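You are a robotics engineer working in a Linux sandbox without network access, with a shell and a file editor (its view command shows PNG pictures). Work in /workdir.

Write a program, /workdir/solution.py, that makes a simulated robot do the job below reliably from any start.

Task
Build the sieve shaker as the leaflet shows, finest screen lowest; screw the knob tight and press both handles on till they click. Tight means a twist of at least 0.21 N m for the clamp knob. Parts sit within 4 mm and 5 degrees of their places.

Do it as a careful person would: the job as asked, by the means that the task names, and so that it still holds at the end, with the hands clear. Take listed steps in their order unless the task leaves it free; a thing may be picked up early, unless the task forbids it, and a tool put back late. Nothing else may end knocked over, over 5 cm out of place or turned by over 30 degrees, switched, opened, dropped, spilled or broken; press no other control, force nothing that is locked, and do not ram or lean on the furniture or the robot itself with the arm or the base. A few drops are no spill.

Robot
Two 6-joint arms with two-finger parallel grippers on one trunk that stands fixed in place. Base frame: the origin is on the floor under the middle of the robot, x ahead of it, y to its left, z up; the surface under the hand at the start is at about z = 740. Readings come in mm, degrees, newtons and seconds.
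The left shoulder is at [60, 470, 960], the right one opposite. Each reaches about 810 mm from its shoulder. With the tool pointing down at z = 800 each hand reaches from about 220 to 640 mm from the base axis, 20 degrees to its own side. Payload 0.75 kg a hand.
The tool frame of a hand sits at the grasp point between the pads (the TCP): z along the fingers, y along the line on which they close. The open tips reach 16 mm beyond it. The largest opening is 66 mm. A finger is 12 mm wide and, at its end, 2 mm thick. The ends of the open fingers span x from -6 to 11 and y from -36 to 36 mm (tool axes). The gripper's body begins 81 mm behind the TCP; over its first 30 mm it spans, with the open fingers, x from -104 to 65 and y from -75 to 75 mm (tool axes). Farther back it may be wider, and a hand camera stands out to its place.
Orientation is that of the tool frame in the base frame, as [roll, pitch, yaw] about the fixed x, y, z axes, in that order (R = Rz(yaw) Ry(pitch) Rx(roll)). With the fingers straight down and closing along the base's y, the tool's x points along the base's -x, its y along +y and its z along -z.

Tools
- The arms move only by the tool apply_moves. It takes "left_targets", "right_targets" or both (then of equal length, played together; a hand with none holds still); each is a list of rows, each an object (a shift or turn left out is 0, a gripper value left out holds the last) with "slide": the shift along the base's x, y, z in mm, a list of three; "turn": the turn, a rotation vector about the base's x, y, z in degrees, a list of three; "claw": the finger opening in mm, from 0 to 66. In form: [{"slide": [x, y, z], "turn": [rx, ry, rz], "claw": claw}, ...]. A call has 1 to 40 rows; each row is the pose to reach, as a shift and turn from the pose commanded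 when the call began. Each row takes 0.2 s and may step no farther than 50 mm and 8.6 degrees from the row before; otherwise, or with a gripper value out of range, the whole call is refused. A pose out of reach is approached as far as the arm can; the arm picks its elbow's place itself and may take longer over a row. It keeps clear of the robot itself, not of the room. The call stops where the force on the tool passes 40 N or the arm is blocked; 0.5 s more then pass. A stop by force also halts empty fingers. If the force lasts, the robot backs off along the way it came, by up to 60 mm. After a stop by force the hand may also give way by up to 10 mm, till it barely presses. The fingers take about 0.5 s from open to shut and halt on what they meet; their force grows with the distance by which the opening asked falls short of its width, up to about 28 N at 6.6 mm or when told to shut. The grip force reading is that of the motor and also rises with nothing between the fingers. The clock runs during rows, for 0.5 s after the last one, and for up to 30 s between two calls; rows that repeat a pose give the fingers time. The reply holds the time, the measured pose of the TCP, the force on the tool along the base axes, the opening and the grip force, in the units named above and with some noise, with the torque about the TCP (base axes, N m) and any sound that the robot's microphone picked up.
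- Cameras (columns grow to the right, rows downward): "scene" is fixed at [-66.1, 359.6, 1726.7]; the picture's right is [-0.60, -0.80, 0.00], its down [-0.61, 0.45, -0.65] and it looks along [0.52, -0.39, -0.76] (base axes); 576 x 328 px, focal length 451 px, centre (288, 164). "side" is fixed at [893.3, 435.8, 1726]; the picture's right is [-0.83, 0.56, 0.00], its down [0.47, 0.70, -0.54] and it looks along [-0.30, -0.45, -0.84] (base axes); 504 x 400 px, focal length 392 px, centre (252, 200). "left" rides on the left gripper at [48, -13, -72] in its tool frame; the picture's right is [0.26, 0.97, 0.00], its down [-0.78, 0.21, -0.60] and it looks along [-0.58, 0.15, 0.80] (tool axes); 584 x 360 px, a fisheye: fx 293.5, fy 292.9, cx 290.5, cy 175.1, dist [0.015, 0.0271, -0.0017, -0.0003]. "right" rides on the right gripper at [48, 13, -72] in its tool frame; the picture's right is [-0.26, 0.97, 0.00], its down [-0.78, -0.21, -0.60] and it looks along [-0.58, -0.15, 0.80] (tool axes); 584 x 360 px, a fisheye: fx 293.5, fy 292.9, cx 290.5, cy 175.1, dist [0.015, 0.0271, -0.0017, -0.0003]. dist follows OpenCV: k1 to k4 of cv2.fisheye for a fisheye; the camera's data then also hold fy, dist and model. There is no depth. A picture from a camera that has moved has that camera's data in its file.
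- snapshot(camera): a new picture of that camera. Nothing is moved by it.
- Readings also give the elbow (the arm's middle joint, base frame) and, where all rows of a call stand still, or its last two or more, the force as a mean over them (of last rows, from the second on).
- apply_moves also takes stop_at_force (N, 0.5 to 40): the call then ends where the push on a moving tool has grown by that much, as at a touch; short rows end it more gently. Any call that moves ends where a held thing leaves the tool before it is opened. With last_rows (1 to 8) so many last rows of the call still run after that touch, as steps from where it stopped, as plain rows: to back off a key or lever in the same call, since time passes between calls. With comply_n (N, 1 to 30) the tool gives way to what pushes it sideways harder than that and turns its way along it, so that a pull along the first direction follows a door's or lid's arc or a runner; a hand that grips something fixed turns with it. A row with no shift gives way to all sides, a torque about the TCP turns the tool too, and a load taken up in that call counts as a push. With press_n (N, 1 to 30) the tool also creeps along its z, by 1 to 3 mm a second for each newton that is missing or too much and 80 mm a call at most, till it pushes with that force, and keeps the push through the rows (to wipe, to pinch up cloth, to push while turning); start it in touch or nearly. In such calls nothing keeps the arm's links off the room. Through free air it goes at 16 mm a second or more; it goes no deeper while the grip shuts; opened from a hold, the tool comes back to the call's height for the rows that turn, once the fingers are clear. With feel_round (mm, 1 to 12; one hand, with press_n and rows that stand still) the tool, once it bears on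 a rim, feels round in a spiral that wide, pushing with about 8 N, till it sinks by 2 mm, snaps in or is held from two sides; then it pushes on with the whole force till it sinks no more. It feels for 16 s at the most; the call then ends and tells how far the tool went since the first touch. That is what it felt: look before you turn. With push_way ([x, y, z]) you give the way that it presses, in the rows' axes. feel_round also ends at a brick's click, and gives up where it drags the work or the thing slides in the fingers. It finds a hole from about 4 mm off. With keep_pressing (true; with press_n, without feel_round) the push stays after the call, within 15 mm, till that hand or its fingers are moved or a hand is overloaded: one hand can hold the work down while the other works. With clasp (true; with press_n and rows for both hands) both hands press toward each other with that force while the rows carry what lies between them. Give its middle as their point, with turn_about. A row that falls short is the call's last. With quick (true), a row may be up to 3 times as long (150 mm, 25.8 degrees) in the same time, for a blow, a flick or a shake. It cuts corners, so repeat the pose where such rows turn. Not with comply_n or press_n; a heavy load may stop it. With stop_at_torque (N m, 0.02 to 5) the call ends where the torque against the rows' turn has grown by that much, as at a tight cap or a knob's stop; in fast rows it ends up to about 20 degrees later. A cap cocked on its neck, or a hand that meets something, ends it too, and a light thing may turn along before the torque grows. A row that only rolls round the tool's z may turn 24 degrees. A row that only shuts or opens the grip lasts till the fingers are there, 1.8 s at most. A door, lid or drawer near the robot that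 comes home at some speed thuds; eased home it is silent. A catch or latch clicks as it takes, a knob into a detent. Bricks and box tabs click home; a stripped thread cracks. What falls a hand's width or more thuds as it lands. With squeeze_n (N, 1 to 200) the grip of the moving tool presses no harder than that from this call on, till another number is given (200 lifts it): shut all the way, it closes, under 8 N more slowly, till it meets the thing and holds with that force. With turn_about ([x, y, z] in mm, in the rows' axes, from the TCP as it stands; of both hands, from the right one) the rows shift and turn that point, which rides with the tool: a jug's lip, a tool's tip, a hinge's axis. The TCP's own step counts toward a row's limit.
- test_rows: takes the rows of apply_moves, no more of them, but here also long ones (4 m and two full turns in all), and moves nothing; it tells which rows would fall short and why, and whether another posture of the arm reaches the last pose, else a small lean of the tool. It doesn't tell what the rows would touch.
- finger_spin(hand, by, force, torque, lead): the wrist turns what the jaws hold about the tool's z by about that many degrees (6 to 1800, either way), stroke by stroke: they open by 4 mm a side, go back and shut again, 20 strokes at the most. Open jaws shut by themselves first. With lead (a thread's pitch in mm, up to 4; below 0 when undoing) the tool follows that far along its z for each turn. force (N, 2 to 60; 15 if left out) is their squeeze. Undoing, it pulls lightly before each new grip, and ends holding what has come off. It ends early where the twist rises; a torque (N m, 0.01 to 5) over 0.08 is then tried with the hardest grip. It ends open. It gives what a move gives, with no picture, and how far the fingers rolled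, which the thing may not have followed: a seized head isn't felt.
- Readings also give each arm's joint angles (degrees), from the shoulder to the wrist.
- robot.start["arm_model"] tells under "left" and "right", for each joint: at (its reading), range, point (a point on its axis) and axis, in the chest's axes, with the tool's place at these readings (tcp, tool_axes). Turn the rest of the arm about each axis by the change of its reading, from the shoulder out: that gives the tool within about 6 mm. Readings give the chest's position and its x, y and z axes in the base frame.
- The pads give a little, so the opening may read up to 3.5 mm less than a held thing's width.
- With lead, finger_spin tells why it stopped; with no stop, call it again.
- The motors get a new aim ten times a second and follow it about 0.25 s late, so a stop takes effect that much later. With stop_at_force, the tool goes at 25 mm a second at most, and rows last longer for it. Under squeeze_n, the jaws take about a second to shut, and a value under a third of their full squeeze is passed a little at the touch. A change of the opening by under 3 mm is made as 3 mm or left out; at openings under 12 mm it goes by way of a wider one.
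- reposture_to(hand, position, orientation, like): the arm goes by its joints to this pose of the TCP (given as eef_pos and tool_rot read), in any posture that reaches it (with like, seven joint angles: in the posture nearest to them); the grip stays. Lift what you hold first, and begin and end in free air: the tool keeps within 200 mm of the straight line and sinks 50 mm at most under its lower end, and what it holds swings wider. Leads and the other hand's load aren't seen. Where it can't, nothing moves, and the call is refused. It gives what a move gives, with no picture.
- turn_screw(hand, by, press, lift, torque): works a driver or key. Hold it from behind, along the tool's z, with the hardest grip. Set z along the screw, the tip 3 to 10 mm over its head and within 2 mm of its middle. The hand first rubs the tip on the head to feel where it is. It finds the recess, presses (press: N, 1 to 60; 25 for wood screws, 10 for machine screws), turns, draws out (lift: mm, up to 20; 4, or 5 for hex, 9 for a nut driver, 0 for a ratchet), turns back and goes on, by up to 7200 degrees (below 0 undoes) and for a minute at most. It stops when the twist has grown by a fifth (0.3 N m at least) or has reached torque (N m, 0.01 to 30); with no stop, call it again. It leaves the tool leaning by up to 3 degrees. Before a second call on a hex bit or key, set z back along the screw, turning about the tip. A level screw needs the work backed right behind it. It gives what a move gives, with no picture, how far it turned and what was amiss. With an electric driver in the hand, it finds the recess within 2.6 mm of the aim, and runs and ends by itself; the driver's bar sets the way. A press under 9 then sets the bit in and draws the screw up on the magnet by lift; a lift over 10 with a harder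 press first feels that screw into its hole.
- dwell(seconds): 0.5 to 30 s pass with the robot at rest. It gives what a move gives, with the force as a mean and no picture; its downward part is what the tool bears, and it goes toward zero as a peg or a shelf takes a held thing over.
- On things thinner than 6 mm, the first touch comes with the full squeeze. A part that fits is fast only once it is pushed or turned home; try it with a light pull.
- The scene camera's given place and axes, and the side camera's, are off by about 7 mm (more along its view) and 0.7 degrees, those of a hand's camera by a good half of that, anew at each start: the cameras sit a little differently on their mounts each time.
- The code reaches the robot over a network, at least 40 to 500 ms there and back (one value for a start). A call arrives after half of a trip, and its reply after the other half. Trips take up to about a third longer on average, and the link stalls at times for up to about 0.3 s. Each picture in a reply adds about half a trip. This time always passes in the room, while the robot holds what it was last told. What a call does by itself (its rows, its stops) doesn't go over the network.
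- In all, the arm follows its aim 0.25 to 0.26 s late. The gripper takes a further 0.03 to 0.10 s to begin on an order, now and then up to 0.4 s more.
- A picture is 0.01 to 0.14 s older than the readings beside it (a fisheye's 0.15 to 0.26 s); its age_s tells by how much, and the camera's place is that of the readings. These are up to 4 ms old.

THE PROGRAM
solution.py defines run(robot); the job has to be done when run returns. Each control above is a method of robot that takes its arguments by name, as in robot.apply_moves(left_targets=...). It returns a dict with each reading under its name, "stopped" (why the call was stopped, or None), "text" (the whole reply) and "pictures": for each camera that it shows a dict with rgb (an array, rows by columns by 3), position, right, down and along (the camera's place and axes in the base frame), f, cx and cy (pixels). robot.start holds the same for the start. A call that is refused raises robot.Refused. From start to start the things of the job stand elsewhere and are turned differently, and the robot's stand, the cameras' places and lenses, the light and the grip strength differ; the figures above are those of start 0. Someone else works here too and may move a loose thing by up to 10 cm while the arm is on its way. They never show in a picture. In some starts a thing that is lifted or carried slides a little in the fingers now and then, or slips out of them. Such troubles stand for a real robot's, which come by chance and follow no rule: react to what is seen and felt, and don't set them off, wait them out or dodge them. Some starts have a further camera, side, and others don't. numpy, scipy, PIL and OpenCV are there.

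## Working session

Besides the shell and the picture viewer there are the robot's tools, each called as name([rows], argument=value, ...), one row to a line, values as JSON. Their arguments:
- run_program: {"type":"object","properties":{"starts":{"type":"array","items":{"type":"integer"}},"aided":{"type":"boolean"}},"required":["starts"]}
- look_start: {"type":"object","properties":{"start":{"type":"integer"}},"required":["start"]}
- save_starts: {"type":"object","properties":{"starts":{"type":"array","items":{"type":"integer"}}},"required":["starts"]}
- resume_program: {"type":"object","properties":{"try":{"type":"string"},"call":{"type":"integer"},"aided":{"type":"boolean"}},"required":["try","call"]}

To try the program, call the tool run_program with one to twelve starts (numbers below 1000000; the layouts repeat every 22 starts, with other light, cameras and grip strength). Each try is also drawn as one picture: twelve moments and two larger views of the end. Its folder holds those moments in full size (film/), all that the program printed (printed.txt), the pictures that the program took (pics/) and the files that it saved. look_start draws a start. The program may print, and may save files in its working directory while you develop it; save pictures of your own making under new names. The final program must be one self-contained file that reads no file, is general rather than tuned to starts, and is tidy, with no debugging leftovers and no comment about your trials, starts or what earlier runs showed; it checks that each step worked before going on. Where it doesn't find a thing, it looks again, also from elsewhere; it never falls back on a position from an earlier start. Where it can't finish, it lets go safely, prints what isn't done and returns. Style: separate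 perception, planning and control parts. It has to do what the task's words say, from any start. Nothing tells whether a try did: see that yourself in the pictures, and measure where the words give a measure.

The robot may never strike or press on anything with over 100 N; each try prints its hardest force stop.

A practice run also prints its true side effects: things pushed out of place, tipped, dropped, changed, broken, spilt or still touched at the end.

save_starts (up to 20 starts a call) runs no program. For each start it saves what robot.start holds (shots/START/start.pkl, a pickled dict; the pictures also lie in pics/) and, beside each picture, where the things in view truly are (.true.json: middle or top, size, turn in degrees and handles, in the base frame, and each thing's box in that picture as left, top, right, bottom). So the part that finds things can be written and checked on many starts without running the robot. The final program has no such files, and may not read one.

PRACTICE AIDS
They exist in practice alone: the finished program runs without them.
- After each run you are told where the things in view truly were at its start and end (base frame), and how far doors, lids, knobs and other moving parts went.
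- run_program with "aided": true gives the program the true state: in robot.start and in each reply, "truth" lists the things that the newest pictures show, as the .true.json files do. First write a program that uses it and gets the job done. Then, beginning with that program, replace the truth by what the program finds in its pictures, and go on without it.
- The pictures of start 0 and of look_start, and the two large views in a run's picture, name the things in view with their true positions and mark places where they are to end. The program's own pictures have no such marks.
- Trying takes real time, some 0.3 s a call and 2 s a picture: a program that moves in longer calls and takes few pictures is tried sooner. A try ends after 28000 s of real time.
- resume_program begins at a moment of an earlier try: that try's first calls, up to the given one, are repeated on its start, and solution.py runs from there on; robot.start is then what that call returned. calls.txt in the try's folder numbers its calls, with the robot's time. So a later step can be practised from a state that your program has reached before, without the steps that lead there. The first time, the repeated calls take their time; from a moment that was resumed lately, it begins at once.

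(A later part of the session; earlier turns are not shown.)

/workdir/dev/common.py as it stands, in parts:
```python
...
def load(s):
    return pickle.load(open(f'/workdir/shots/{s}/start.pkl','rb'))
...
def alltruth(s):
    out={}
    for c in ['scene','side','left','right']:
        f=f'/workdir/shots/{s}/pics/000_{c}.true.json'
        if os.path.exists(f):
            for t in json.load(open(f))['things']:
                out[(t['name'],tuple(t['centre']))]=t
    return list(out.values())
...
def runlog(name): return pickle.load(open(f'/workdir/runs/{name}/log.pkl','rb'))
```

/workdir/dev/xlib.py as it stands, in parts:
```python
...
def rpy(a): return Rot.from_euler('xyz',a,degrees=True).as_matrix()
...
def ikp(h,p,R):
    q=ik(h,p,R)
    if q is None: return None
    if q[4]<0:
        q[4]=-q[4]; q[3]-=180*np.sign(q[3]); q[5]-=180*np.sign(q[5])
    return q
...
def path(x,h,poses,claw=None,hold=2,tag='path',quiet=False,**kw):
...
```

```bash
cd /workdir; cat dev/common.py dev/vis0.py dev/fing.py dev/geo.py dev/kin.py dev/kin2.py
```

```text
import pickle, json, numpy as np, cv2, os
def load(s):
    return pickle.load(open(f'/workdir/shots/{s}/start.pkl','rb'))
def truth(s,cam='scene'):
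    return json.load(open(f'/workdir/shots/{s}/pics/000_{cam}.true.json'))['things']
def alltruth(s):
    out={}
    for c in ['scene','side','left','right']:
        f=f'/workdir/shots/{s}/pics/000_{c}.true.json'
        if os.path.exists(f):
            for t in json.load(open(f))['things']:
                out[(t['name'],tuple(t['centre']))]=t
    return list(out.values())
def save(name,rgb,scale=1):
    if scale!=1: rgb=cv2.resize(rgb,None,fx=scale,fy=scale,interpolation=cv2.INTER_CUBIC)
    cv2.imwrite(f'/workdir/v/{name}.png',rgb[...,::-1] if rgb.ndim==3 else rgb)
def grid(ims,n):
    h=max(i.shape[0] for i in ims); w=max(i.shape[1] for i in ims)
    ims=[np.pad(i,((0,h-i.shape[0]),(0,w-i.shape[1]),(0,0))) for i in ims]
    while len(ims)%n: ims.append(np.zeros_like(ims[0]))
    return np.vstack([np.hstack(ims[i:i+n]) for i in range(0,len(ims),n)])
def gam(a,p=0.7): return (255*(a/255.)**p).astype(np.uint8)
def runlog(name): return pickle.load(open(f'/workdir/runs/{name}/log.pkl','rb'))
from common import *
from xlib import *
from scipy.optimize import least_squares
np.set_printoptions(precision=2,suppress=True,linewidth=200)
class View:
    def __init__(s,pic):
        s.rgb=pic['rgb']; s.h,s.w=s.rgb.shape[:2]
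        s.f=np.array([pic['f'],pic.get('fy',pic['f'])]); s.c=np.array([pic['cx'],pic['cy']])+OFFC
        s.k=np.array(pic['dist'],float) if pic.get('model')=='fisheye' else None
        M=np.column_stack([pic['right'],pic['down'],pic['along']]).astype(float); u,_,vt=np.linalg.svd(M); s.R=u@vt; s.p=np.array(pic['position'],float)
        s._F=None
    def proj(s,P):
        r=np.maximum(np.hypot(P[...,0],P[...,1]),1e-9)
        if s.k is None: g=1/np.maximum(P[...,2],1e-3)
        else:
            t=np.minimum(np.arctan2(r,P[...,2]),1.6); t2=t*t; g=t*(1+t2*(s.k[0]+t2*(s.k[1]+t2*(s.k[2]+t2*s.k[3]))))/r
        return P[...,:2]*g[...,None]*s.f+s.c
    def rays(s,uv):
        m=(np.asarray(uv,float)-s.c)/s.f; d=np.maximum(np.linalg.norm(m,axis=-1),1e-9)
        if s.k is None: t=np.arctan(d)
        else:
            T=np.linspace(0,1.6,2000); T2=T*T; t=np.interp(d,T*(1+T2*(s.k[0]+T2*(s.k[1]+T2*(s.k[2]+T2*s.k[3])))),T)
        return np.concatenate([m*(np.sin(t)/d)[...,None],np.cos(t)[...,None]],-1)
    @property
    def F(s):
        if s._F is None:
            a=np.log(cv2.GaussianBlur(s.rgb.astype(np.float32),(0,0),0.7)+25)
            s._F=np.dstack([a.mean(2),2*(a[...,0]-a[...,1]),2*(a[...,1]-a[...,2])])
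        return s._F
    def sample(s,img,uv):
        return cv2.remap(img,uv[...,0].astype(np.float32),uv[...,1].astype(np.float32),cv2.INTER_CUBIC,borderMode=cv2.BORDER_REPLICATE)
    def edges(s,uv,n,L,st=0.5):
        d=np.arange(-L-1,L+1.01,st); prof=s.sample(s.F,uv[:,None]+n[:,None]*d[None,:,None])
        t=np.c_[-n[:,1],n[:,0]]
        for k in(-1,1): prof=prof+s.sample(s.F,(uv+k*t)[:,None]+n[:,None]*d[None,:,None])
        g=np.linalg.norm(prof[:,2:]-prof[:,:-2],axis=2)/3/(2*st); d=d[1:-1]
        pk=(g[:,1:-1]>=g[:,2:])&(g[:,1:-1]>g[:,:-2]); sc=np.where(pk,np.sqrt(g[:,1:-1])*np.exp(-.5*(d[1:-1]/(0.7*L))**2),0)
        j=sc.argmax(1)+1; i=np.arange(len(uv)); a,b,c=g[i,j-1],g[i,j],g[i,j+1]
        off=d[j]+st*np.clip(.5*(a-c)/np.minimum(a-2*b+c,-1e-9),-1,1)
        return off,np.where(sc.max(1)>0,b,0)
OFFC=0.0
def mount(start,h):
    v=View(start['pictures'][h]); R=rpy(start[h+'_tool_rot']); return R.T@v.R, R.T@(v.p-start[h+'_eef_pos'])
def emaps(v,sig=1.5):
    if not hasattr(v,'_M'): v._M={}
    if sig not in v._M:
        gx=cv2.Sobel(v.F,cv2.CV_32F,1,0,scale=1/8); gy=cv2.Sobel(v.F,cv2.CV_32F,0,1,scale=1/8)
        J=[cv2.GaussianBlur((a*b).sum(2),(0,0),1.0) for a,b in((gx,gx),(gx,gy),(gy,gy))]; out=[]
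        for k in range(8):
            c,s=np.cos(k*np.pi/8),np.sin(k*np.pi/8); e=c*c*J[0]+2*c*s*J[1]+s*s*J[2]; t=J[0]+J[2]-e
            g=np.maximum(e-2*t,0)/(e+t+0.04**2); out.append(cv2.GaussianBlur(g,(0,0),sig))
        v._M[sig]=np.array(out)
    return v._M[sig]
def normals(v,P,T):
    uv=v.proj(P); t=v.proj(P+0.05*T)-uv; t/=np.maximum(np.linalg.norm(t,axis=-1,keepdims=True),1e-9)
    return uv,np.stack([-t[...,1],t[...,0]],-1)
def inside(v,uv,m=2): return (uv[...,0]>m)&(uv[...,0]<v.w-1-m)&(uv[...,1]>m)&(uv[...,1]<v.h-1-m)
def escore(v,uv,n,sig=1.5):
    k=np.round(np.arctan2(n[...,1],n[...,0])*8/np.pi).astype(int)%8; ins=inside(v,uv,0); u=np.round(uv).astype(int)*ins[...,None]
    return emaps(v,sig)[k,u[...,1],u[...,0]]*ins
def draw(v,uv,img=None,col=(0,255,0),s=3):
    if img is None: img=cv2.resize(gam(v.rgb),None,fx=s,fy=s,interpolation=cv2.INTER_CUBIC)
    for u in uv[inside(v,uv,0)]: cv2.circle(img,tuple(np.round((u+.5)*s-.5).astype(int).tolist()),1,col,-1)
    return img
MP={'right':np.array([48.5,13.1,-72.7]),'left':np.array([48.5,-13.1,-72.7])}
def _mr(s):
    M=np.array([[-.2559*s,.9667,0],[-.7757,-.2053*s,-.5968],[-.5769,-.1528*s,.8024]]).T; u,_,vt=np.linalg.svd(M); return u@vt
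MR={'right':_mr(1),'left':_mr(-1)}
from vis0 import *
# vertices (x, y beyond w/2, z)
V0=dict(a=(9,0,15.3),b=(-.4,0,15.5),c=(-23.8,6.2,-52.5),A=(9.1,2.4,15.5),D=(21.2,25.5,-42),e=(3.1,1.8,-2.4),f=(11.9,5.5,-44.2))
SEG=[('a','b',.15,.85,4),('b','c',.03,.85,24),('A','D',.03,.85,24),('e','f',.1,.95,16)]
K=list(V0)
def pts(V,w,h):
    P=[];T=[];I=[]
    for si,sg in enumerate((1,-1)):
        near=(sg==1)==(h=='right')
        for k,(a,b,t0,t1,n) in enumerate(SEG):
            if near and w<45 and a in 'aefi': continue
            if near and w<33 and a=='b': continue
            A=V[0,K.index(a)];B=V[0,K.index(b)]
            t=np.linspace(t0,t1,n)[:,None]; P.append((A+(B-A)*t+[0,w/2,0])*[1,sg,1]); T.append(np.tile((B-A)*[1,sg,1],(n,1))/np.linalg.norm(B-A))
    return np.vstack(P),np.vstack(T)
def cam(P,h,x,vec=False): return (P-(0 if vec else MP[h]+x[:3]))@(rv(x[3:])@MR[h])
if __name__=='__main__':
  G=[]
  for s in range(40):
    st=load(s)
    for h in('right','left'):
        g=dict(h=h,s=s,obs=[(66.,View(st['pictures'][h]))],x=np.zeros(6))
        if s<3:
            L=runlog('005_start%d'%s)
            g['obs']+=[(L[i-1][h+'_width'],View(r['pictures'][h])) for i,r in enumerate(L) if h in r.get('pictures',{}) and r['tag'] in('w66','w50','w35','w20')]
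            del L
        G.append(g)
  V=np.array([[V0[k] for k in K]],float); Vi=V.copy()
  D=np.stack(np.meshgrid(*[np.arange(-9,9.1,1.)]*3),-1).reshape(-1,3)
  for rnd in range(2):
    for g in G:
        sc=0
        for w,v in g['obs'][:2]:
            P,T=pts(V,w,g['h']); uv,n=normals(v,(P-MP[g['h']]-D[:,None])@MR[g['h']],T@MR[g['h']]); sc=sc+escore(v,uv,n,3).mean(1)
        g['x']=np.r_[D[(sc-0.0005*(D**2).sum(1)).argmax()],0,0,0]; g['sc']=sc.max()/len(g['obs'][:2])
    for Ls in (10,6,4,3,2,2):
        for g in G:
            g['C']=[]
            for w,v in g['obs']:
                P,T=pts(V,w,g['h']); uv,n=normals(v,cam(P,g['h'],g['x']),cam(T,g['h'],g['x'],1)); off,st=v.edges(uv,n,Ls)
                g['C'].append((uv+n*off[:,None],n,inside(v,uv,4)*st/(st+.04)))
        def res(g,x,V): return np.concatenate([((v.proj(cam(pts(V,w,g['h'])[0],g['h'],x))-q)*n).sum(1)*wt for (w,v),(q,n,wt) in zip(g['obs'],g['C'])])
        nv=V.size; N=nv+6*len(G); H=np.zeros((N,N)); b=np.zeros(N); allr=[]
        for gi,g in enumerate(G):
            r=res(g,g['x'],V); allr.append(r); W=1/(1+(r/(Ls/5))**2)**2/4
            J=np.array([(res(g,g['x'],V+1e-4*e.reshape(V.shape))-r)/1e-4 for e in np.eye(nv)]+[(res(g,g['x']+1e-4*e,V)-r)/1e-4 for e in np.eye(6)]).T
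            ix=np.r_[:nv,nv+6*gi+np.arange(6)]; H[np.ix_(ix,ix)]+=J.T@(J*W[:,None]); b[ix]+=J.T@(W*r)
        pr=np.r_[np.full(nv,1/10.**2),np.tile(1/np.array([2.5,2.5,2.5,.3,.3,.3])**2,len(G))]; cur=np.r_[(V-Vi).ravel(),np.concatenate([g['x'] for g in G])]
        d=-np.linalg.solve(H+np.diag(pr),b+pr*cur); V=V+d[:nv].reshape(V.shape)
        for gi,g in enumerate(G): g['x']=g['x']+d[nv+6*gi:nv+6*gi+6]
    print(rnd,np.median(abs(np.concatenate(allr))))
  for i,k in enumerate(K): print(k,V[0,i])
  for g in G[:12]: print(g['s'],g['h'],g['x'],round(g['sc'],2))
  X_=np.array([g['x'] for g in G]); print(X_.mean(0),X_.std(0))
  np.save('V.npy',V); pickle.dump({(g['s'],g['h']):g['x'] for g in G},open('mounts.pkl','wb')); print(sorted(round(float(g['sc']),2) for g in G)[:10],abs(X_).max(0))
  save('a',grid([draw(v,v.proj(cam(pts(V,w,g['h'])[0],g['h'],g['x'])),s=1.5) for g in G[:6] for w,v in g['obs'][1:2]],2))
from vis0 import *
import sys
MOUNT=pickle.load(open('mounts.pkl','rb'))
PAR=dict(
 screen=dict(R=60.5,h=15,ri=57.5,rl=56,zl=10,rm=48,hr=11,hz=31,b=4.6),
 cover=dict(R=60.5,h=11,hr=15,hz=29,b=4.6),
 pan=dict(R=55,h=30,ri=53,zf=2.5,hr=10,hz=30,b=4.6),
 hoop=dict(R=55,h=30,ri=50),
 washer=dict(R=14,h=10,b=4.6),
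 handle=dict(R=14,R0=14,h=72,c=4),
 knob=dict(R=19,h=29,z=15,hr=11),
 base=dict(a=124,b=61.5,h=17,rr=4,rz=194,px=100,pr=4,pz=40,z0=3))
FIX={('screen','R'),('cover','R'),('pan','R'),('hoop','R'),('washer','R'),('handle','R'),('knob','R')}
def kind(n): return [k for k in PAR if k in n][0]
def circ(r,z,n,c=(0,0)):
    a=np.arange(n)*2*np.pi/n; return np.c_[c[0]+r*np.cos(a),c[1]+r*np.sin(a),0*a+z],np.c_[-np.sin(a),np.cos(a),0*a]
def seg(a,b,n,e=.5):
    a=np.array(a,float);b=np.array(b,float); t=((np.arange(n)+e)/(n-1+2*e))[:,None]; return a+(b-a)*t,np.tile((b-a)/np.linalg.norm(b-a),(n,1))
def sil(r,z0,z1,n,eye,c=(0,0),r1=None):
    d=eye[:2]-c; D=max(np.hypot(*d),r+1e-3+1); out=[]; r1=r if r1 is None else r1
    for s in(-1,1):
        a=np.arctan2(d[1],d[0])+s*np.arccos(r/D); u=np.array([np.cos(a),np.sin(a)]); out.append(seg([*(c+r*u),z0],[*(c+r1*u),z1],n))
    return out
def model(k,p,eye):
    g=lambda *a:[p[x] for x in a]
    if k=='screen':
        R,h,ri,rl,zl,rm,hr,hz,b=p.values()
        return [circ(R,0,60),circ(R,h,80),circ(ri,h,60),circ(rl,zl,60),circ(rm,zl,60),circ(hr,hz,30),circ(b,hz,20)]+sil(hr,zl+1,hz,6,eye)+sil(R,0,h,3,eye),[(ri,R,0,h),(0,R,0,zl),(0,hr,0,hz)]
    if k=='cover':
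        R,h,hr,hz,b=p.values()
        return [circ(R,0,80),circ(R,h,80),circ(hr,h,30),circ(hr,hz,30),circ(b,hz,20)]+sil(hr,h,hz,6,eye)+sil(R,0,h,3,eye),[(0,R,0,h),(0,hr,0,hz)]
    if k=='pan':
        R,h,ri,zf,hr,hz,b=p.values()
        return [circ(R,0,60),circ(R,h,80),circ(ri,h,60),circ(ri,zf,40),circ(hr,hz,30),circ(b,hz,20)]+sil(hr,zf,hz,6,eye)+sil(R,0,h,6,eye),[(ri,R,0,h),(0,R,0,zf),(0,hr,0,hz)]
    if k=='hoop':
        R,h,ri=p.values(); return [circ(R,0,80),circ(R,h,80),circ(ri,h,80),circ(ri,0,80)]+sil(R,0,h,6,eye),[(ri,R,0,h)]
    if k=='washer':
        R,h,b=p.values(); return [circ(R,0,30),circ(R,h,30),circ(b,h,20)]+sil(R,0,h,3,eye),[(0,R,0,h)]
    if k=='handle':
        R,R0,h,c=p.values(); P,T=circ(R-c*.4,h-c*.3,30); m=P[:,:2]@eye[:2]<0 if np.hypot(*eye[:2])>0 else None
        return [circ(R0,0,30),(P[m],T[m])]+sil(R0,0,h-c,20,eye,r1=R),[(0,min(R,R0)-.3,0,h-c)]
    if k=='knob':
        R,h,z,hr=p.values(); a=np.radians(30+60*np.arange(7)); C=R*np.c_[np.cos(a),np.sin(a)]
        return [circ(hr,0,24)]+sil(hr,0,z,5,eye)+[seg([*C[i],zz],[*C[i+1],zz],5) for i in range(6) for zz in(z,h)]+[seg([*C[i],z],[*C[i],h],3) for i in range(6)],[(0,hr,0,z),(0,R*.866,z,h)]
    if k=='base':
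        a,b,h,rr,rz,px,pr,pz,z0=p.values(); C=[(a,b),(-a,b),(-a,-b),(a,-b),(a,b)]; E=[]
        for i in range(4):
            mid=(np.array(C[i])+C[i+1])/2; near=(eye[:2]-mid)@mid>0
            E.append(seg([*C[i],z0 if near else h],[*C[i+1],z0 if near else h],40 if i%2==0 else 20,1.5))
        E+=sil(rr,h+2,rz-2,30,eye)
        for c,r,z in((0,rr,rz),(px,pr,pz),(-px,pr,pz)):
            P,T=circ(r-1,z,12,(c,0)); m=(P[:,:2]-[c,0])@(eye[:2]-[c,0])*np.sign(eye[2]-z)<-.4*(r-1)*np.hypot(eye[0]-c,eye[1]); E.append((P[m],T[m]))
            if c: E+=sil(r,h+1,z-2,6,eye,np.array([c,0]))
        return E,[(0,rr,0,rz)]
def hidden(P,eye,solids,eps=.25):
    d=eye-P; out=np.zeros(len(P),bool); dz=np.where(abs(d[:,2])<1e-6,1e-6,d[:,2]); dd=(d[:,:2]**2).sum(1)+1e-9; tc=-(P[:,:2]*d[:,:2]).sum(1)/dd
    rad=lambda t:np.hypot(*(P[:,:2]+d[:,:2]*t[:,None]).T)
    for r0,r1,z0,z1 in solids:
        ta,tb=(z0+eps-P[:,2])/dz,(z1-eps-P[:,2])/dz; t0=np.maximum(np.minimum(ta,tb),0); t1=np.minimum(np.maximum(ta,tb),1)
        out|=(t1>t0)&(rad(np.clip(tc,t0,t1))<r1-eps)&(np.maximum(rad(t0),rad(t1))>r0+eps)
    return out
FH=[[(9,0,15.3),(-1,0,15.3),(9,2.4,15.3),(-1,2.4,15.3),(-29,7,-62),(-29,28,-62),(21.5,6,-44),(21,27,-44),(20,7,-66),(20,28,-66)],[(x,y,z) for x,z in((21,-43),(29,-50),(33,-58),(32,-66),(10,-66)) for y in(6,29)]]
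def fmask(v,h,x,w):
    m=np.zeros((v.h,v.w),np.uint8)
    for sg in(1,-1):
        for H in FH:
            H=(np.array(H,float)+[0,w/2,0])*[1,sg,1]; P=(H[:,None,None]+(H[None,:,None]-H[:,None,None])*np.linspace(0,1,5)[:,None]).reshape(-1,3)
            uv=v.proj((P-MP[h]-x[:3])@(rv(x[3:])@MR[h])); cv2.fillConvexPoly(m,cv2.convexHull(np.round(uv).astype(np.int32)),1)
    return cv2.dilate(m,np.ones((7,7),np.uint8))>0
def objpose(t): return rv([0,0,t['yaw']]),np.array([*t['centre'][:2],740.])
def points(t,eye,par=None):
    Ro,po=objpose(t); k=kind(t['name']); E,S=model(k,(par or PAR)[k],(eye-po)@Ro)
    return np.vstack([e[0] for e in E])@Ro.T+po,np.vstack([e[1] for e in E])@Ro.T
def visible(fr,t,P,uv):
    v=fr['v']; ok=inside(v,uv,4); u=np.round(uv).astype(int)*ok[:,None]; ok&=~fr['mask'][u[:,1],u[:,0]]
    for o in fr['T']:
        Ro,po=objpose(o); k=kind(o['name']); e=(fr['p']-po)@Ro; S=model(k,PAR[k],e)[1]
        if o is not t: S=[(a-1,b+1,c,d+1) for a,b,c,d in S]
        ok&=~hidden((P-po)@Ro,e,S)
    return ok
def frames(name,s):
    L=runlog(name); F=[]
    for i,r in enumerate(L):
        for h in('left','right'):
            if h in r.get('pictures',{}) and not(r['tag'][0]=='w' and r['tag'][1].isdigit()):
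                q=L[i-1]; v=View(r['pictures'][h]); x=MOUNT[s,h]; Rt=rpy(q[h+'_tool_rot']); pt=np.array(q[h+'_eef_pos'])
                F.append(dict(s=s,h=h,v=v,i=i,tag=r['tag'],q=np.array(q[h+'_joint angles']),Rt=Rt,pt=pt,R=Rt@rv(x[3:])@MR[h],p=pt+Rt@(MP[h]+x[:3]),x=x,mask=fmask(v,h,x,q[h+'_width']),T=[t for t in r['truth'] if 'leaflet' not in t['name']],run=name,cmd=q['cmd'][h]))
    return F
def allpts(fr):
    PP=[];TT=[]
    for t in fr['T']:
        P,T=points(t,fr['p']); ok=visible(fr,t,P,fr['v'].proj((P-fr['p'])@fr['R'])); PP.append(P[ok]);TT.append(T[ok])
    return np.vstack(PP),np.vstack(TT)
def coarse(fr):
    v=fr['v']; rng=np.random.default_rng(0); P,T=allpts(fr); ix=rng.permutation(len(P))[:300]; P=P[ix];T=T[ix]
    c=fr['pt']-fr['Rt'][:,2]*150; best=np.zeros((1,6)); 
    for sig,n,sc,keep in((4,2500,1,40),(3,1500,.3,25),(2,1200,.15,10),(1.5,800,.07,1)):
        X=best[rng.integers(len(best),size=n)]+rng.normal(size=(n,6))*[5,5,6,2.5,2.5,2.5]*sc; X[:len(best)]=best
        Q=Rot.from_rotvec(X[:,3:],degrees=True).as_matrix(); R=Q@fr['R']; p=c+Q@(fr['p']-c)+X[:,:3]
        uv,nn=normals(v,(P-p[:,None])@R,T@R); s=escore(v,uv,nn,sig).mean(1); o=np.argsort(-s)[:keep]; best=X[o]
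    fr['R'],fr['p'],fr['sc']=R[o[0]],p[o[0]],s[o[0]]
def match(fr,Ls):
    v=fr['v']; fr['C']=[]
    for t in fr['T']:
        P,T=points(t,fr['p']); uv,n=normals(v,(P-fr['p'])@fr['R'],T@fr['R']); ok=visible(fr,t,P,uv)
        if ok.sum()<10: continue
        off,st=v.edges(uv[ok],n[ok],Ls); dist=np.linalg.norm(P[ok]-fr['p'],axis=1)
        fr['C'].append((t,ok,P[ok],uv[ok]+n[ok]*off[:,None],n[ok],st/(st+.04)*np.minimum(1,200/dist),fr['p'].copy()))
def jac(fr,P,q,n):
    f=lambda x:((fr['v'].proj((P-fr['p']-x[:3])@(rv(x[3:])@fr['R']))-q)*n).sum(1); r=f(np.zeros(6))
    return r,np.array([(f(e*1e-3)-r)/1e-3 for e in np.eye(6)]).T
def refine(fr,seq=(5,4,3,2,1.5)):
    for Ls in seq:
        match(fr,Ls); P,q,n,w=[np.concatenate([c[k] for c in fr['C']]) for k in(2,3,4,5)]
        for it in range(3):
            r,J=jac(fr,P,q,n); W=w*w/(1+(r/(Ls/3))**2)**2; H=J.T@(J*W[:,None])+np.eye(6)*.05; d=-np.linalg.solve(H,J.T@(W*r)); fr['p']=fr['p']+d[:3]; fr['R']=rv(d[3:])@fr['R']
    fr['med']=np.median(abs(r)); fr['H']=H; fr['n']=len(r)
def bundle(F,Ls):
    keys=[(k,a) for k in PAR for a in PAR[k] if (k,a) not in FIX]; N=len(keys); HH=np.eye(N)*2; bb=np.zeros(N)
    for fr in F:
        match(fr,Ls); Js=[];rs=[];ws=[]
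        for t,ok,P,q,n,w,eye in fr['C']:
            r,J=jac(fr,P,q,n); G=np.zeros((len(r),N)); k=kind(t['name'])
            for j,(kk,a) in enumerate(keys):
                if kk==k:
                    P2=points(t,eye,{k:dict(PAR[k],**{a:PAR[k][a]+1e-3})})[0]
                    if len(P2)==len(ok): G[:,j]=(((fr['v'].proj((P2[ok]-fr['p'])@fr['R'])-q)*n).sum(1)-r)/1e-3
            Js.append(np.c_[J,G]);rs.append(r);ws.append(w)
        J=np.vstack(Js);r=np.concatenate(rs);W=np.concatenate(ws)**2/(1+(r/(Ls/2.5))**2)**2; H=J.T@(J*W[:,None]); b=J.T@(W*r); A=np.linalg.solve(H[:6,:6]+.05*np.eye(6),H[:6,6:])
        HH+=H[6:,6:]-H[6:,:6]@A; bb+=b[6:]-A.T@b[:6]
    d=-np.linalg.solve(HH,bb)
    for (k,a),x in zip(keys,d): PAR[k][a]+=1.3*x
def show(fr,s=1.5): return draw(fr['v'],fr['v'].proj((allpts(fr)[0]-fr['p'])@fr['R']),s=s)
def free(fr): fr['v']._M={}; fr['v']._F=None
if __name__=='__main__':
    F=[]
    for s in range(3):
        for fr in frames('005_start%d'%s,s): coarse(fr); refine(fr); free(fr); F.append(fr)
    print(np.percentile([f['sc'] for f in F],[5,25,50,75]),np.percentile([f['med'] for f in F],[25,50,75,95]))
    pickle.dump((F,PAR),open('F.pkl','wb'))
    save('a',grid([show(f,1) for f in F[:36:3]],3))
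from geo import *
F,P_=pickle.load(open('F2.pkl','rb')); PAR.update(P_)
def chain(h,q):
    s=-1 if h=='left' else 1; O=[];A=[]
    R=rv([0,0,s*q[0]]); O+=[SH[h],SH[h]]; A+=[np.array([0,0,s*1.]),R[:,1]]
    p=SH[h]+R@rv([0,q[1]+OFF,0])@[0,0,UP]; O.append(p); A.append(R[:,1])
    R=R@rv([0,q[1]+q[2],0]); p=p+R@[0,0,FORE]; O+=[p,p,p]; A.append(s*R[:,2])
    R=R@rv([0,0,s*q[3]]); A.append(R[:,1]); R=R@rv([0,q[4],0]); A.append(s*R[:,2]); R=R@rv([0,0,s*q[5]])
    return np.array(O),np.array(A),p+R[:,2]*HAND,R
def torque(h,q):
    O,A,p,R=chain(h,q)
    M=[(.8,(O[1]+O[2])/2*0.7+O[2]*.3,1),(.55,O[2]*.6+O[3]*.4,2),(.45,O[2]*.15+O[3]*.85,2),(.12,O[3]+R[:,2]*50,4),(.6,O[3]+R[:,2]*110-R[:,0]*22,5)]
    return np.array([sum(A[j]@np.cross(c-O[j],[0,0,-9.81*m]) for m,c,k in M if k>=j) for j in range(6)])/1000
if __name__=='__main__':
  D=[]
  for f in F:
    x=f['x']; Rt=f['R']@(rv(x[3:])@MR[f['h']]).T; pt=f['p']-Rt@(MP[f['h']]+x[:3])
    q=ikp(f['h'],f['pt'],f['Rt']); qt=ikp(f['h'],pt,Rt); C=np.linalg.inv(f['H']); sd=np.sqrt(np.diag(C))*.5
    if qt is None or q is None: continue
    D.append(dict(s=f['s'],h=f['h'],q=q,dq=qt-q,dp=pt-f['pt'],dr=logr(Rt@f['Rt'].T),tau=torque(f['h'],q),sd=sd,med=f['med'],sc=f['sc'],pt=pt,Rt=Rt,pr=f['pt'],Rr=f['Rt'],qc=ikp(f['h'],*f['cmd']),H=f['H'],pc=f['p'],Rc=f['R'],x=x,i=f['i']))
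  pickle.dump(D,open('D.pkl','wb'))
  for d in D:
    if d['s']==0 and d['h']=='right' and d['sd'][:3].max()<.3: print(d['q'].round(0),'dq',d['dq'].round(1),'tau',d['tau'][1:].round(2),'dp',d['dp'].round(0),'dr',d['dr'].round(1))
  for s in range(3):
    for h in('right','left'):
        E=[d for d in D if d['s']==s and d['h']==h]; print(s,h,len(E),np.median([d['dq'] for d in E],0),np.median([d['dp'] for d in E],0),np.median([np.linalg.norm(d['dr']) for d in E]))
from kin import *
D=[d for d in pickle.load(open('D.pkl','rb')) if d['sc']>.45 and d['med']<.7 and d['sd'][:3].max()<.6]
def feats(d):
    h,q=d['h'],d['q']; O,A,p,R=chain(h,q); Jq=np.vstack([np.cross(A,p-O).T*np.pi/180,A.T]); I=np.eye(3); Z=np.zeros((3,3))
    rot=lambda ax,o:np.vstack([np.cross(ax,p-o).T*np.pi/180,ax.T])
    up=(O[2]-O[1])/UP; fo=(O[3]-O[2])/FORE
    return dict(off=Jq,base_t=np.vstack([I,Z]),base_r=rot(I[:2],SH[h]),len=np.vstack([np.c_[up,fo],np.zeros((3,2))]),tool_t=np.vstack([R,Z]),tool_r=np.vstack([Z,R]),comp=(Jq*d['tau'])[:,1:5],sgn=(Jq*np.tanh(d['tau']/.03))[:,3:5],
      world_r=np.vstack([Z,I]),scale=np.r_[(p-[500,0,800])/100,0,0,0][:,None],gain=Jq*(q-[0,30,90,0,50,0])/57,hyst=Jq*np.tanh((d['qc']-q)/.15),
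      sin=np.hstack([Jq*np.sin(np.radians(q)),Jq*np.cos(np.radians(q))]),
      tilt=np.vstack([Z[:,:1],np.cross(R[:,2],[0,0,-1])[:,None]]))
S=np.array([1,1,1,3,3,3.])
def fit(E,keys,v=False):
    A=np.vstack([np.hstack([feats(d)[k] for k in keys])*S[:,None] for d in E]); b=np.concatenate([np.r_[d['dp'],d['dr']]*S for d in E]); w=np.ones(len(b))
    for it in range(5):
        x=np.linalg.solve(A.T@(A*w[:,None])+.02*np.eye(A.shape[1]),A.T@(w*b)); r=b-A@x; w=1/(1+(r/1.)**2)
    r=r.reshape(-1,6)/S
    if v:
        i=0
        for k in keys: n=feats(E[0])[k].shape[1]; print('   ',k,x[i:i+n],end=''); i+=n
        print()
    return 1.48*np.median(abs(r[:,:3])),1.48*np.median(abs(r[:,3:]))
GG=[[d for d in D if d['s']==s and d['h']==h] for s in range(3) for h in('right','left')]
if __name__=='__main__':
  print([len(g) for g in GG])
  cur=[]
  for step in range(7):
    sc={k:np.array([fit(g,cur+[k]) for g in GG]).mean(0) for k in feats(D[0]) if k not in cur}
    o=sorted(sc,key=lambda k:sc[k]@[1,3]); print([(k,sc[k].round(2).tolist()) for k in o[:4]]); cur.append(o[0])
  for g in GG: print(np.array(fit(g,cur[:4],True)))
```

View /workdir/start0/pics/000_scene.png

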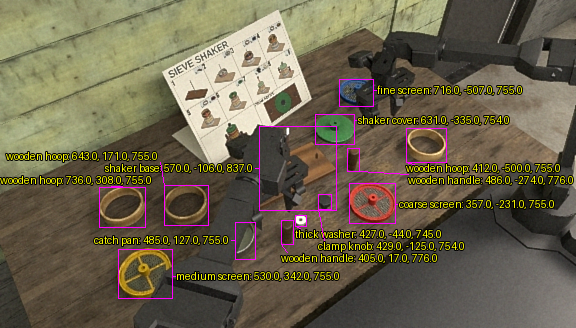

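```bash
cd /workdir; cat dev/x1.py; ls start0 start0/pics runs/005_start0 | head -50; python3 -c "
import sys; sys.path.insert(0,'dev')
from common import *
for t in alltruth(0): print(t)
print(load(0)['text'])
"
```

```text
def run(robot):
    x=X(robot); h='right'
    try:
        home(x,'left'); home(x,'right')
        line(x,'left',[300,300,1020])
        p=np.array([540,-190,990.]); R=ori(az(h,p),38); jgo(x,h,p,R,hold=3)
        for i in range(3): x.note('dwell',robot.dwell(seconds=1))
        q=ikp(h,p,R)
        for j in range(6):
            st=[.1,.3,.2,.2,.2,.2][j]
            for s in [1]*5+[-1]*9+[1]*4:
                q[j]+=s*st; path(x,h,[fk(h,q)],hold=0,tag='j%d'%j)
        for k in range(12): line(x,h,x.cmd[h][0]+[0,0,-5],hold=0,tag='dn')
        for k in range(12): line(x,h,x.cmd[h][0]+[0,0,5],hold=0,tag='up')
        line(x,h,x.cmd[h][0]+[0,0,-40],hold=0,tag='sf',stop_at_force=5)
        line(x,h,x.cmd[h][0]+[0,0,-40],hold=0,tag='sf',stop_at_force=3)
        line(x,h,x.cmd[h][0]+[0,0,-40],hold=0,tag='sf',stop_at_force=2)
    finally:
        x.dump()
runs/005_start0:
calls.txt
film
film.png
log.pkl
pics
printed.txt
solution.py

start0:
pics

start0/pics:
000_left.json
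000_left.png
000_right.json
000_right.png
000_scene.json
000_scene.png
000_side.json
000_side.png
{'name': 'shaker base', 'centre': [570.0, -106.0, 837.0], 'size': [250.0, 125.0, 195.0], 'yaw': -95.0, 'tilt': 0, 'foot_top_z': [740.0, 935.0], 'box': [361, 54, 557, 268]}
{'name': 'catch pan', 'centre': [485.0, 127.0, 755.0], 'size': [110.0, 110.0, 30.0], 'yaw': -57.0, 'tilt': 0, 'foot_top_z': [740.0, 770.0], 'box': [554, -20, 639, 103]}
{'name': 'fine screen', 'centre': [716.0, -507.0, 755.0], 'size': [121.0, 121.0, 31.0], 'yaw': -94.0, 'tilt': 0, 'foot_top_z': [740.0, 771.0], 'box': [175, 232, 248, 287]}
{'name': 'wooden hoop', 'centre': [736.0, 308.0, 755.0], 'size': [110.0, 110.0, 30.0], 'yaw': -90.0, 'tilt': 0, 'foot_top_z': [740.0, 770.0]}
{'name': 'medium screen', 'centre': [530.0, 342.0, 755.0], 'size': [121.0, 121.0, 31.0], 'yaw': -95.0, 'tilt': 0, 'foot_top_z': [740.0, 771.0]}
{'name': 'wooden hoop', 'centre': [412.0, -500.0, 755.0], 'size': [110.0, 110.0, 30.0], 'yaw': -95.0, 'tilt': 0, 'foot_top_z': [740.0, 770.0], 'box': [67, 39, 165, 143]}
{'name': 'coarse screen', 'centre': [357.0, -231.0, 755.0], 'size': [121.0, 121.0, 31.0], 'yaw': -98.0, 'tilt': 0, 'foot_top_z': [740.0, 771.0], 'box': [262, -100, 405, 31]}
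{'name': 'wooden hoop', 'centre': [643.0, 171.0, 755.0], 'size': [110.0, 110.0, 30.0], 'yaw': -102.0, 'tilt': 0, 'foot_top_z': [740.0, 770.0], 'box': [577, 105, 632, 145]}
{'name': 'shaker cover', 'centre': [631.0, -335.0, 754.0], 'size': [121.0, 121.0, 29.0], 'yaw': -93.0, 'tilt': 0, 'foot_top_z': [740.0, 769.0], 'box': [253, 166, 342, 238]}
{'name': 'thick washer', 'centre': [427.0, -44.0, 745.0], 'size': [28.0, 27.0, 10.0], 'yaw': -98.0, 'tilt': 0, 'foot_top_z': [740.0, 750.0], 'box': [490, -9, 524, 26]}
{'name': 'clamp knob', 'centre': [429.0, -125.0, 754.0], 'size': [33.0, 38.0, 29.0], 'yaw': -78.0, 'tilt': 0, 'foot_top_z': [740.0, 769.0], 'box': [429, -2, 473, 40]}
{'name': 'wooden handle', 'centre': [405.0, 17.0, 776.0], 'size': [29.0, 29.0, 72.0], 'yaw': -69.0, 'tilt': 0, 'foot_top_z': [740.0, 812.0], 'box': [523, -52, 610, 26]}
{'name': 'wooden handle', 'centre': [486.0, -274.0, 776.0], 'size': [29.0, 29.0, 72.0], 'yaw': -79.0, 'tilt': 0, 'foot_top_z': [740.0, 812.0], 'box': [304, 81, 337, 131]}
t: 0.0
left_eef_pos: [338.9, 95.2, 1003.5]
left_tool_rot: [179.3, -0.7, 179.7]
left_force: [0.0, -0.4, 0.3]
left_wrist_torque: [-0.01, -0.02, 0.0]
left_width: 66.0
left_grip_force: 0.0
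left_joint angles: [53.3, 22.7, 0.0, 69.4, 0.2, 88.9, 53.0]
left_elbow: [162.0, 333.0, 1213.9]
right_eef_pos: [425.7, -280.9, 980.1]
right_tool_rot: [-179.5, -0.8, -179.8]
right_force: [1.0, 0.0, 0.0]
right_wrist_torque: [0.01, 0.0, 0.02]
right_width: 66.0
right_grip_force: 0.0
right_joint angles: [27.4, 12.1, 0.0, 89.7, -0.1, 79.1, 27.1]
right_elbow: [167.0, -414.0, 1240.8]
chest position: [-0.0, -0.2, 960.0]
chest axes: [[1.0, -0.0002, 0.0], [0.0002, 1.0, 0.0], [0.0, 0.0, 1.0]]
```

```bash
cd /workdir; python3 -c "
import sys; sys.path.insert(0,'dev')
from common import *
st=load(0)
p=st['pictures']['right']; print({k:v for k,v in p.items() if k!='rgb'})
print(st['arm_model'])
L=runlog('006_start0')
for r in L[3:6]+L[-3:]: print(r['tag'], r['text'][:900].replace('\n',' | ')); print()
"; cat dev/fric.py; cat runs/006_start0/calls.txt | head -8
```

```text
{'position': array([ 377.5, -267.9, 1053.1]), 'right': array([ 0.2527,  0.9675, -0.0095]), 'down': array([ 0.7842, -0.1991,  0.5877]), 'along': array([ 0.5667, -0.156 , -0.809 ]), 'f': 293.5, 'cx': 290.5, 'cy': 175.1, 'fy': 292.9, 'dist': array([ 0.015 ,  0.0271, -0.0017, -0.0003]), 'model': 'fisheye', 'age_s': 0.184}
{'left': {'at': [53.29, 22.65, 0.0, 69.4, 0.16, 88.92, 52.97], 'range': [[-175.0, 175.0], [-104.0, 70.0], [0.0, 0.0], [2.0, 178.0], [-175.0, 175.0], [-105.0, 126.0], [-175.0, 175.0]], 'point': [[60.0, 470.0, -48.0], [60.0, 470.0, 0.0], [60.0, 470.0, 0.0], [161.9, 333.3, 253.9], [281.4, 173.1, 246.8], [341.1, 93.0, 243.2], [339.8, 94.2, 138.5]], 'axis': [[0.0, 0.0, -1.0], [0.8017, 0.5978, 0.0], [0.0, 0.0, 0.0], [0.8017, 0.5978, 0.0], [-0.5974, 0.8012, 0.0357], [0.8016, 0.5979, -0.0027], [0.0123, -0.0119, 0.9999]], 'slides': [False, False, False, False, False, False, False], 'tcp': [338.8, 95.4, 43.5], 'tool_axes':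 [[-0.9999, 0.0047, 0.0115], [0.0048, 0.9999, 0.0118], [-0.0115, 0.0119, -0.9999]]}, 'right': {'at': [27.37, 12.1, 0.0, 89.68, -0.05, 79.14, 27.13], 'range': [[-175.0, 175.0], [-104.0, 70.0], [0.0, 0.0], [2.0, 178.0], [-175.0, 175.0], [-105.0, 126.0], [-175.0, 175.0]], 'point': [[60.0, -470.0, -48.1], [60.0, -470.0, 0.0], [60.0, -470.0, 0.0], [167.6, -414.3, 280.8], [341.4, -324.3, 240.0], [428.4, -279.3, 219.6], [426.9, -280.1, 114.8]], 'axis': [[0.0, 0.0, 1.0], [-0.4598, 0.888, 0.0], [0.0, 0.0, 0.0], [-0.4598, 0.888, 0.0], [0.8693, 0.4501, -0.2042], [-0.4599, 0.888, -0.0009], [-0.0139, -0.0082, -0.9999]], 'slides': [False, False, False, False, False, False, False], 'tcp': [425.7, -280.9, 19.9], 'tool_axes': [[-0.9999, -0.0035, 0.0131], [-0.0036, 1.0, -0.0081], [-0.0131, -0.0082, -0.9999]]}}
path t: 6.5 | left_eef_pos: [300.2, 298.9, 1014.2] | left_tool_rot: [179.4, -0.8, -179.9] | left_force: [5.4, -4.8, -0.4] | left_mean force: [5.28, -4.01, 0.99] | left_wrist_torque: [-0.04, -0.05, 0.05] | left_width: 66.0 | left_grip_force: 0.1 | left_joint angles: [35.5, -10.7, 0.0, 110.6, 0.0, 81.1, 35.5] | left_elbow: [61.8, 468.0, 1266.0] | right_eef_pos: [537.5, -192.8, 979.7] | right_tool_rot: [-179.8, 36.5, -149.8] | right_force: [-4.3, -2.2, -0.1] | right_mean force: [-6.34, -3.46, -0.24] | right_wrist_torque: [-0.19, 0.19, 0.04] | right_width: 66.0 | right_grip_force: 0.0 | right_joint angles: [30.2, 17.4, 0.0, 89.7, -0.3, 36.5, 0.2] | right_elbow: [187.1, -396.0, 1227.9] | right joints allow a turn about the tool's z of: [170.0, -170.0] | chest position: [-0.0, -0.2, 960.0] | chest axes: [[1.0, 0.0, 0.0], [0.0, 1.0, 0.0], [0.0, 0.0, 1.0]]

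dwell t: 8.0 | left_eef_pos: [300.1, 299.1, 1014.2] | left_tool_rot: [179.4, -0.8, -179.9] | left_force: [4.5, -3.9, 1.3] | left_mean force: [4.96, -4.02, 0.75] | left_wrist_torque: [-0.03, -0.04, 0.03] | left_width: 66.0 | left_grip_force: 0.0 | left_joint angles: [35.5, -10.7, 0.0, 110.7, 0.0, 81.1, 35.5] | left_elbow: [61.8, 468.0, 1266.0] | right_eef_pos: [537.7, -192.7, 979.8] | right_tool_rot: [-179.8, 36.5, -149.8] | right_force: [-4.2, -2.0, 1.0] | right_mean force: [-4.39, -2.38, 0.44] | right_wrist_torque: [-0.16, 0.18, 0.04] | right_width: 66.0 | right_grip_force: 0.1 | right_joint angles: [30.2, 17.4, 0.0, 89.6, -0.3, 36.4, 0.2] | right_elbow: [187.1, -396.0, 1227.9] | chest position: [-0.0, -0.2, 960.0] | chest axes: [[1.0, 0.0, 0.0], [0.0, 1.0, 0.0], [0.0, 0.0, 1.0]]

dwell t: 9.6 | left_eef_pos: [299.9, 299.3, 1014.2] | left_tool_rot: [179.4, -0.8, -179.9] | left_force: [4.6, -4.3, 0.1] | left_mean force: [4.82, -3.67, 0.42] | left_wrist_torque: [-0.04, -0.04, 0.0] | left_width: 66.0 | left_grip_force: 0.1 | left_joint angles: [35.5, -10.7, 0.0, 110.7, 0.0, 81.1, 35.5] | left_elbow: [61.8, 468.0, 1266.0] | right_eef_pos: [537.8, -192.5, 979.9] | right_tool_rot: [-179.8, 36.6, -149.8] | right_force: [-3.7, -1.4, 0.4] | right_mean force: [-3.94, -2.15, 0.31] | right_wrist_torque: [-0.18, 0.17, 0.02] | right_width: 66.0 | right_grip_force: 0.0 | right_joint angles: [30.2, 17.4, 0.0, 89.6, -0.3, 36.4, 0.2] | right_elbow: [187.1, -396.0, 1227.9] | chest position: [-0.0, -0.2, 960.0] | chest axes: [[1.0, 0.0, 0.0], [0.0, 1.0, 0.0], [0.0, 0.0, 1.0]]

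sf t: 112.4 | left_eef_pos: [298.9, 300.8, 1015.8] | left_tool_rot: [179.5, -0.6, -179.8] | left_force: [0.1, 0.1, 0.2] | left_wrist_torque: [-0.01, -0.02, 0.0] | left_width: 66.0 | left_grip_force: 0.1 | left_joint angles: [35.3, -11.3, 0.0, 110.9, 0.0, 81.1, 35.5] | left_elbow: [60.1, 470.0, 1266.1] | right_eef_pos: [538.1, -190.3, 966.6] | right_tool_rot: [179.9, 35.8, -149.5] | right_force: [3.3, 3.1, 1.7] | right_wrist_torque: [-0.17, 0.24, 0.0] | right_width: 66.0 | right_grip_force: 0.0 | right_joint angles: [30.2, 18.8, 0.0, 89.8, 0.4, 35.6, -0.7] | right_elbow: [192.0, -393.1, 1225.1] | right joints allow a turn about the tool's z of: [170.0, -170.0] | chest position: [-0.0, -0.2, 960.0] | chest axes: [[1.0, 0.0, 0.0], [0.0, 1.0, 0.0], [0.0, 0.0, 1.0]] | stopped in row 1 (right hand): the force on the tool changed by as much as was asked; the commanded pose now lies on the row's line, as far along as the tool got

sf t: 114.6 | left_eef_pos: [298.9, 300.8, 1015.8] | left_tool_rot: [179.5, -0.6, -179.8] | left_force: [0.2, -0.8, 0.7] | left_wrist_torque: [0.01, -0.04, -0.04] | left_width: 66.0 | left_grip_force: 0.1 | left_joint angles: [35.3, -11.3, 0.0, 110.9, 0.0, 81.1, 35.5] | left_elbow: [60.1, 470.0, 1266.1] | right_eef_pos: [539.1, -191.8, 933.7] | right_tool_rot: [-179.9, 37.3, -149.9] | right_force: [1.5, 0.6, 3.0] | right_wrist_torque: [-0.17, 0.24, 0.01] | right_width: 66.0 | right_grip_force: 0.1 | right_joint angles: [30.2, 20.6, 0.0, 94.5, -0.5, 27.6, 0.5] | right_elbow: [199.0, -388.9, 1220.0] | right joints allow a turn about the tool's z of: [170.0, -170.0] | chest position: [-0.0, -0.2, 960.0] | chest axes: [[1.0, 0.0, 0.0], [0.0, 1.0, 0.0], [0.0, 0.0, 1.0]]

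sf t: 116.8 | left_eef_pos: [298.9, 300.8, 1015.8] | left_tool_rot: [179.5, -0.6, -179.8] | left_force: [0.8, 0.1, 0.3] | left_wrist_torque: [0.01, 0.03, 0.0] | left_width: 66.0 | left_grip_force: 0.1 | left_joint angles: [35.3, -11.3, 0.0, 110.9, 0.0, 81.1, 35.5] | left_elbow: [60.1, 470.0, 1266.1] | right_eef_pos: [539.7, -191.4, 893.3] | right_tool_rot: [-179.9, 37.3, -150.0] | right_force: [1.5, 0.5, 3.3] | right_wrist_torque: [-0.17, 0.21, 0.03] | right_width: 66.0 | right_grip_force: 0.0 | right_joint angles: [30.2, 24.3, 0.0, 97.1, -0.6, 21.3, 0.7] | right_elbow: [213.8, -381.0, 1209.0] | right joints allow a turn about the tool's z of: [170.0, -170.0] | chest position: [-0.0, -0.2, 960.0] | chest axes: [[1.0, 0.0, 0.0], [0.0, 1.0, 0.0], [0.0, 0.0, 1.0]]

from kin import *
for s in range(3):
  L=runlog('005_start%d'%s)
  for h in('right','left'):
    A=[]
    for i,r in enumerate(L[:-1]):
        if 'rows' in r and r['rows'][0]==h and L[i+1].get('pictures') and len(r['rows'][1])>6:
            P=r['rows'][1]; qc=ikp(h,*P[-1]); qp=ikp(h,*P[-7]); q=ikp(h,np.array(r[h+'_eef_pos']),rpy(r[h+'_tool_rot'])); qj=np.delete(r[h+'_joint angles'],2)
            A.append((qj-qc,(qc-qp)/3,torque(h,qc)))
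    e,v,t=map(np.array,zip(*A)); out=[]
    for j in range(6):
        m=abs(v[:,j])>.3; M=np.c_[np.ones(len(e)),np.sign(v[:,j]),v[:,j],t[:,j]][m]; x=np.linalg.lstsq(M,e[m,j],rcond=None)[0]; out.append('%s %.2f'%(x,np.std(e[m,j]-M@x)))
    print(s,h,len(e)); print('   '+' | '.join(out[:3])); print('   '+' | '.join(out[3:]))
1 0.8 s reposture_to
2 1.6 s reposture_to
3 3.9 s apply_moves
4 6.5 s apply_moves
5 8.0 s dwell
6 9.6 s dwell
7 11.1 s dwell
8 11.9 s apply_moves
```

```bash
cd /workdir/dev; python3 -c "
from common import *; from xlib import *
np.set_printoptions(precision=2,suppress=True,linewidth=200)
L=runlog('006_start0'); h='right'
for j in range(6):
    R=[r for r in L if r['tag']=='j%d'%j]
    qc=np.array([ikp(h,*r['cmd'][h]) for r in R]); qr=np.array([ikp(h,np.array(r[h+'_eef_pos']),rpy(r[h+'_tool_rot'])) for r in R])
    print(j,'cmd',qc[:,j]-qc[0,j]); print('  read',qr[:,j]-qc[0,j]); print('   others range',np.ptp(qr,axis=0))
"
```

```text
0 cmd [ 0.   0.1  0.2  0.3  0.4  0.3  0.2  0.1  0.  -0.1 -0.2 -0.3 -0.4 -0.5 -0.4 -0.3 -0.2 -0.1]
  read [-0.13 -0.01  0.11  0.14  0.19  0.19  0.17  0.17  0.19 -0.03 -0.05 -0.06 -0.19 -0.21 -0.21 -0.21 -0.2  -0.1 ]
   others range [0.4  0.08 0.16 0.6  0.37 0.83]
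1 cmd [ 0.   0.3  0.6  0.9  1.2  0.9  0.6  0.3  0.  -0.3 -0.6 -0.9 -1.2 -1.5 -1.2 -0.9 -0.6 -0.3]
  read [0.32 0.57 0.7  1.21 1.37 1.37 1.39 1.4  1.39 1.35 1.29 1.04 0.79 0.47 0.42 0.41 0.44 0.44]
   others range [0.05 1.08 0.26 1.07 0.56 1.14]
2 cmd [ 0.   0.2  0.4  0.6  0.8  0.6  0.4  0.2  0.  -0.2 -0.4 -0.6 -0.8 -1.  -0.8 -0.6 -0.4 -0.2]
  read [0.29 0.25 0.63 0.68 0.8  0.75 0.78 0.78 0.75 0.49 0.54 0.45 0.14 0.1  0.05 0.1  0.04 0.06]
   others range [0.05 0.09 0.76 0.46 0.62 0.55]
3 cmd [ 0.   0.2  0.4  0.6  0.8  0.6  0.4  0.2  0.  -0.2 -0.4 -0.6 -0.8 -1.  -0.8 -0.6 -0.4 -0.2]
  read [-0.08  0.5   0.43  0.77  0.83  0.82  0.82  0.2  -0.01 -0.01 -0.6  -0.6  -1.   -1.49 -1.36 -0.75 -0.69 -0.69]
   others range [0.07 0.05 0.12 2.32 0.41 1.06]
4 cmd [ 0.   0.2  0.4  0.6  0.8  0.6  0.4  0.2  0.  -0.2 -0.4 -0.6 -0.8 -1.  -0.8 -0.6 -0.4 -0.2]
  read [-0.07  0.15  0.13  0.61  0.58  0.58  0.57  0.48  0.48 -0.07 -0.07 -0.28 -0.41 -0.38 -0.38 -0.47 -0.35 -0.38]
   others range [0.08 0.08 0.14 0.75 1.08 0.79]
5 cmd [ 0.   0.2  0.4  0.6  0.8  0.6  0.4  0.2  0.  -0.2 -0.4 -0.6 -0.8 -1.  -0.8 -0.6 -0.4 -0.2]
  read [-0.48  0.55  0.5   0.5   0.8   0.79  0.32  0.11  0.11 -0.12 -0.12 -0.12 -0.36 -0.35 -0.35 -0.38 -0.18 -0.18]
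   others range [0.1  0.08 0.13 0.82 0.57 1.28]
```

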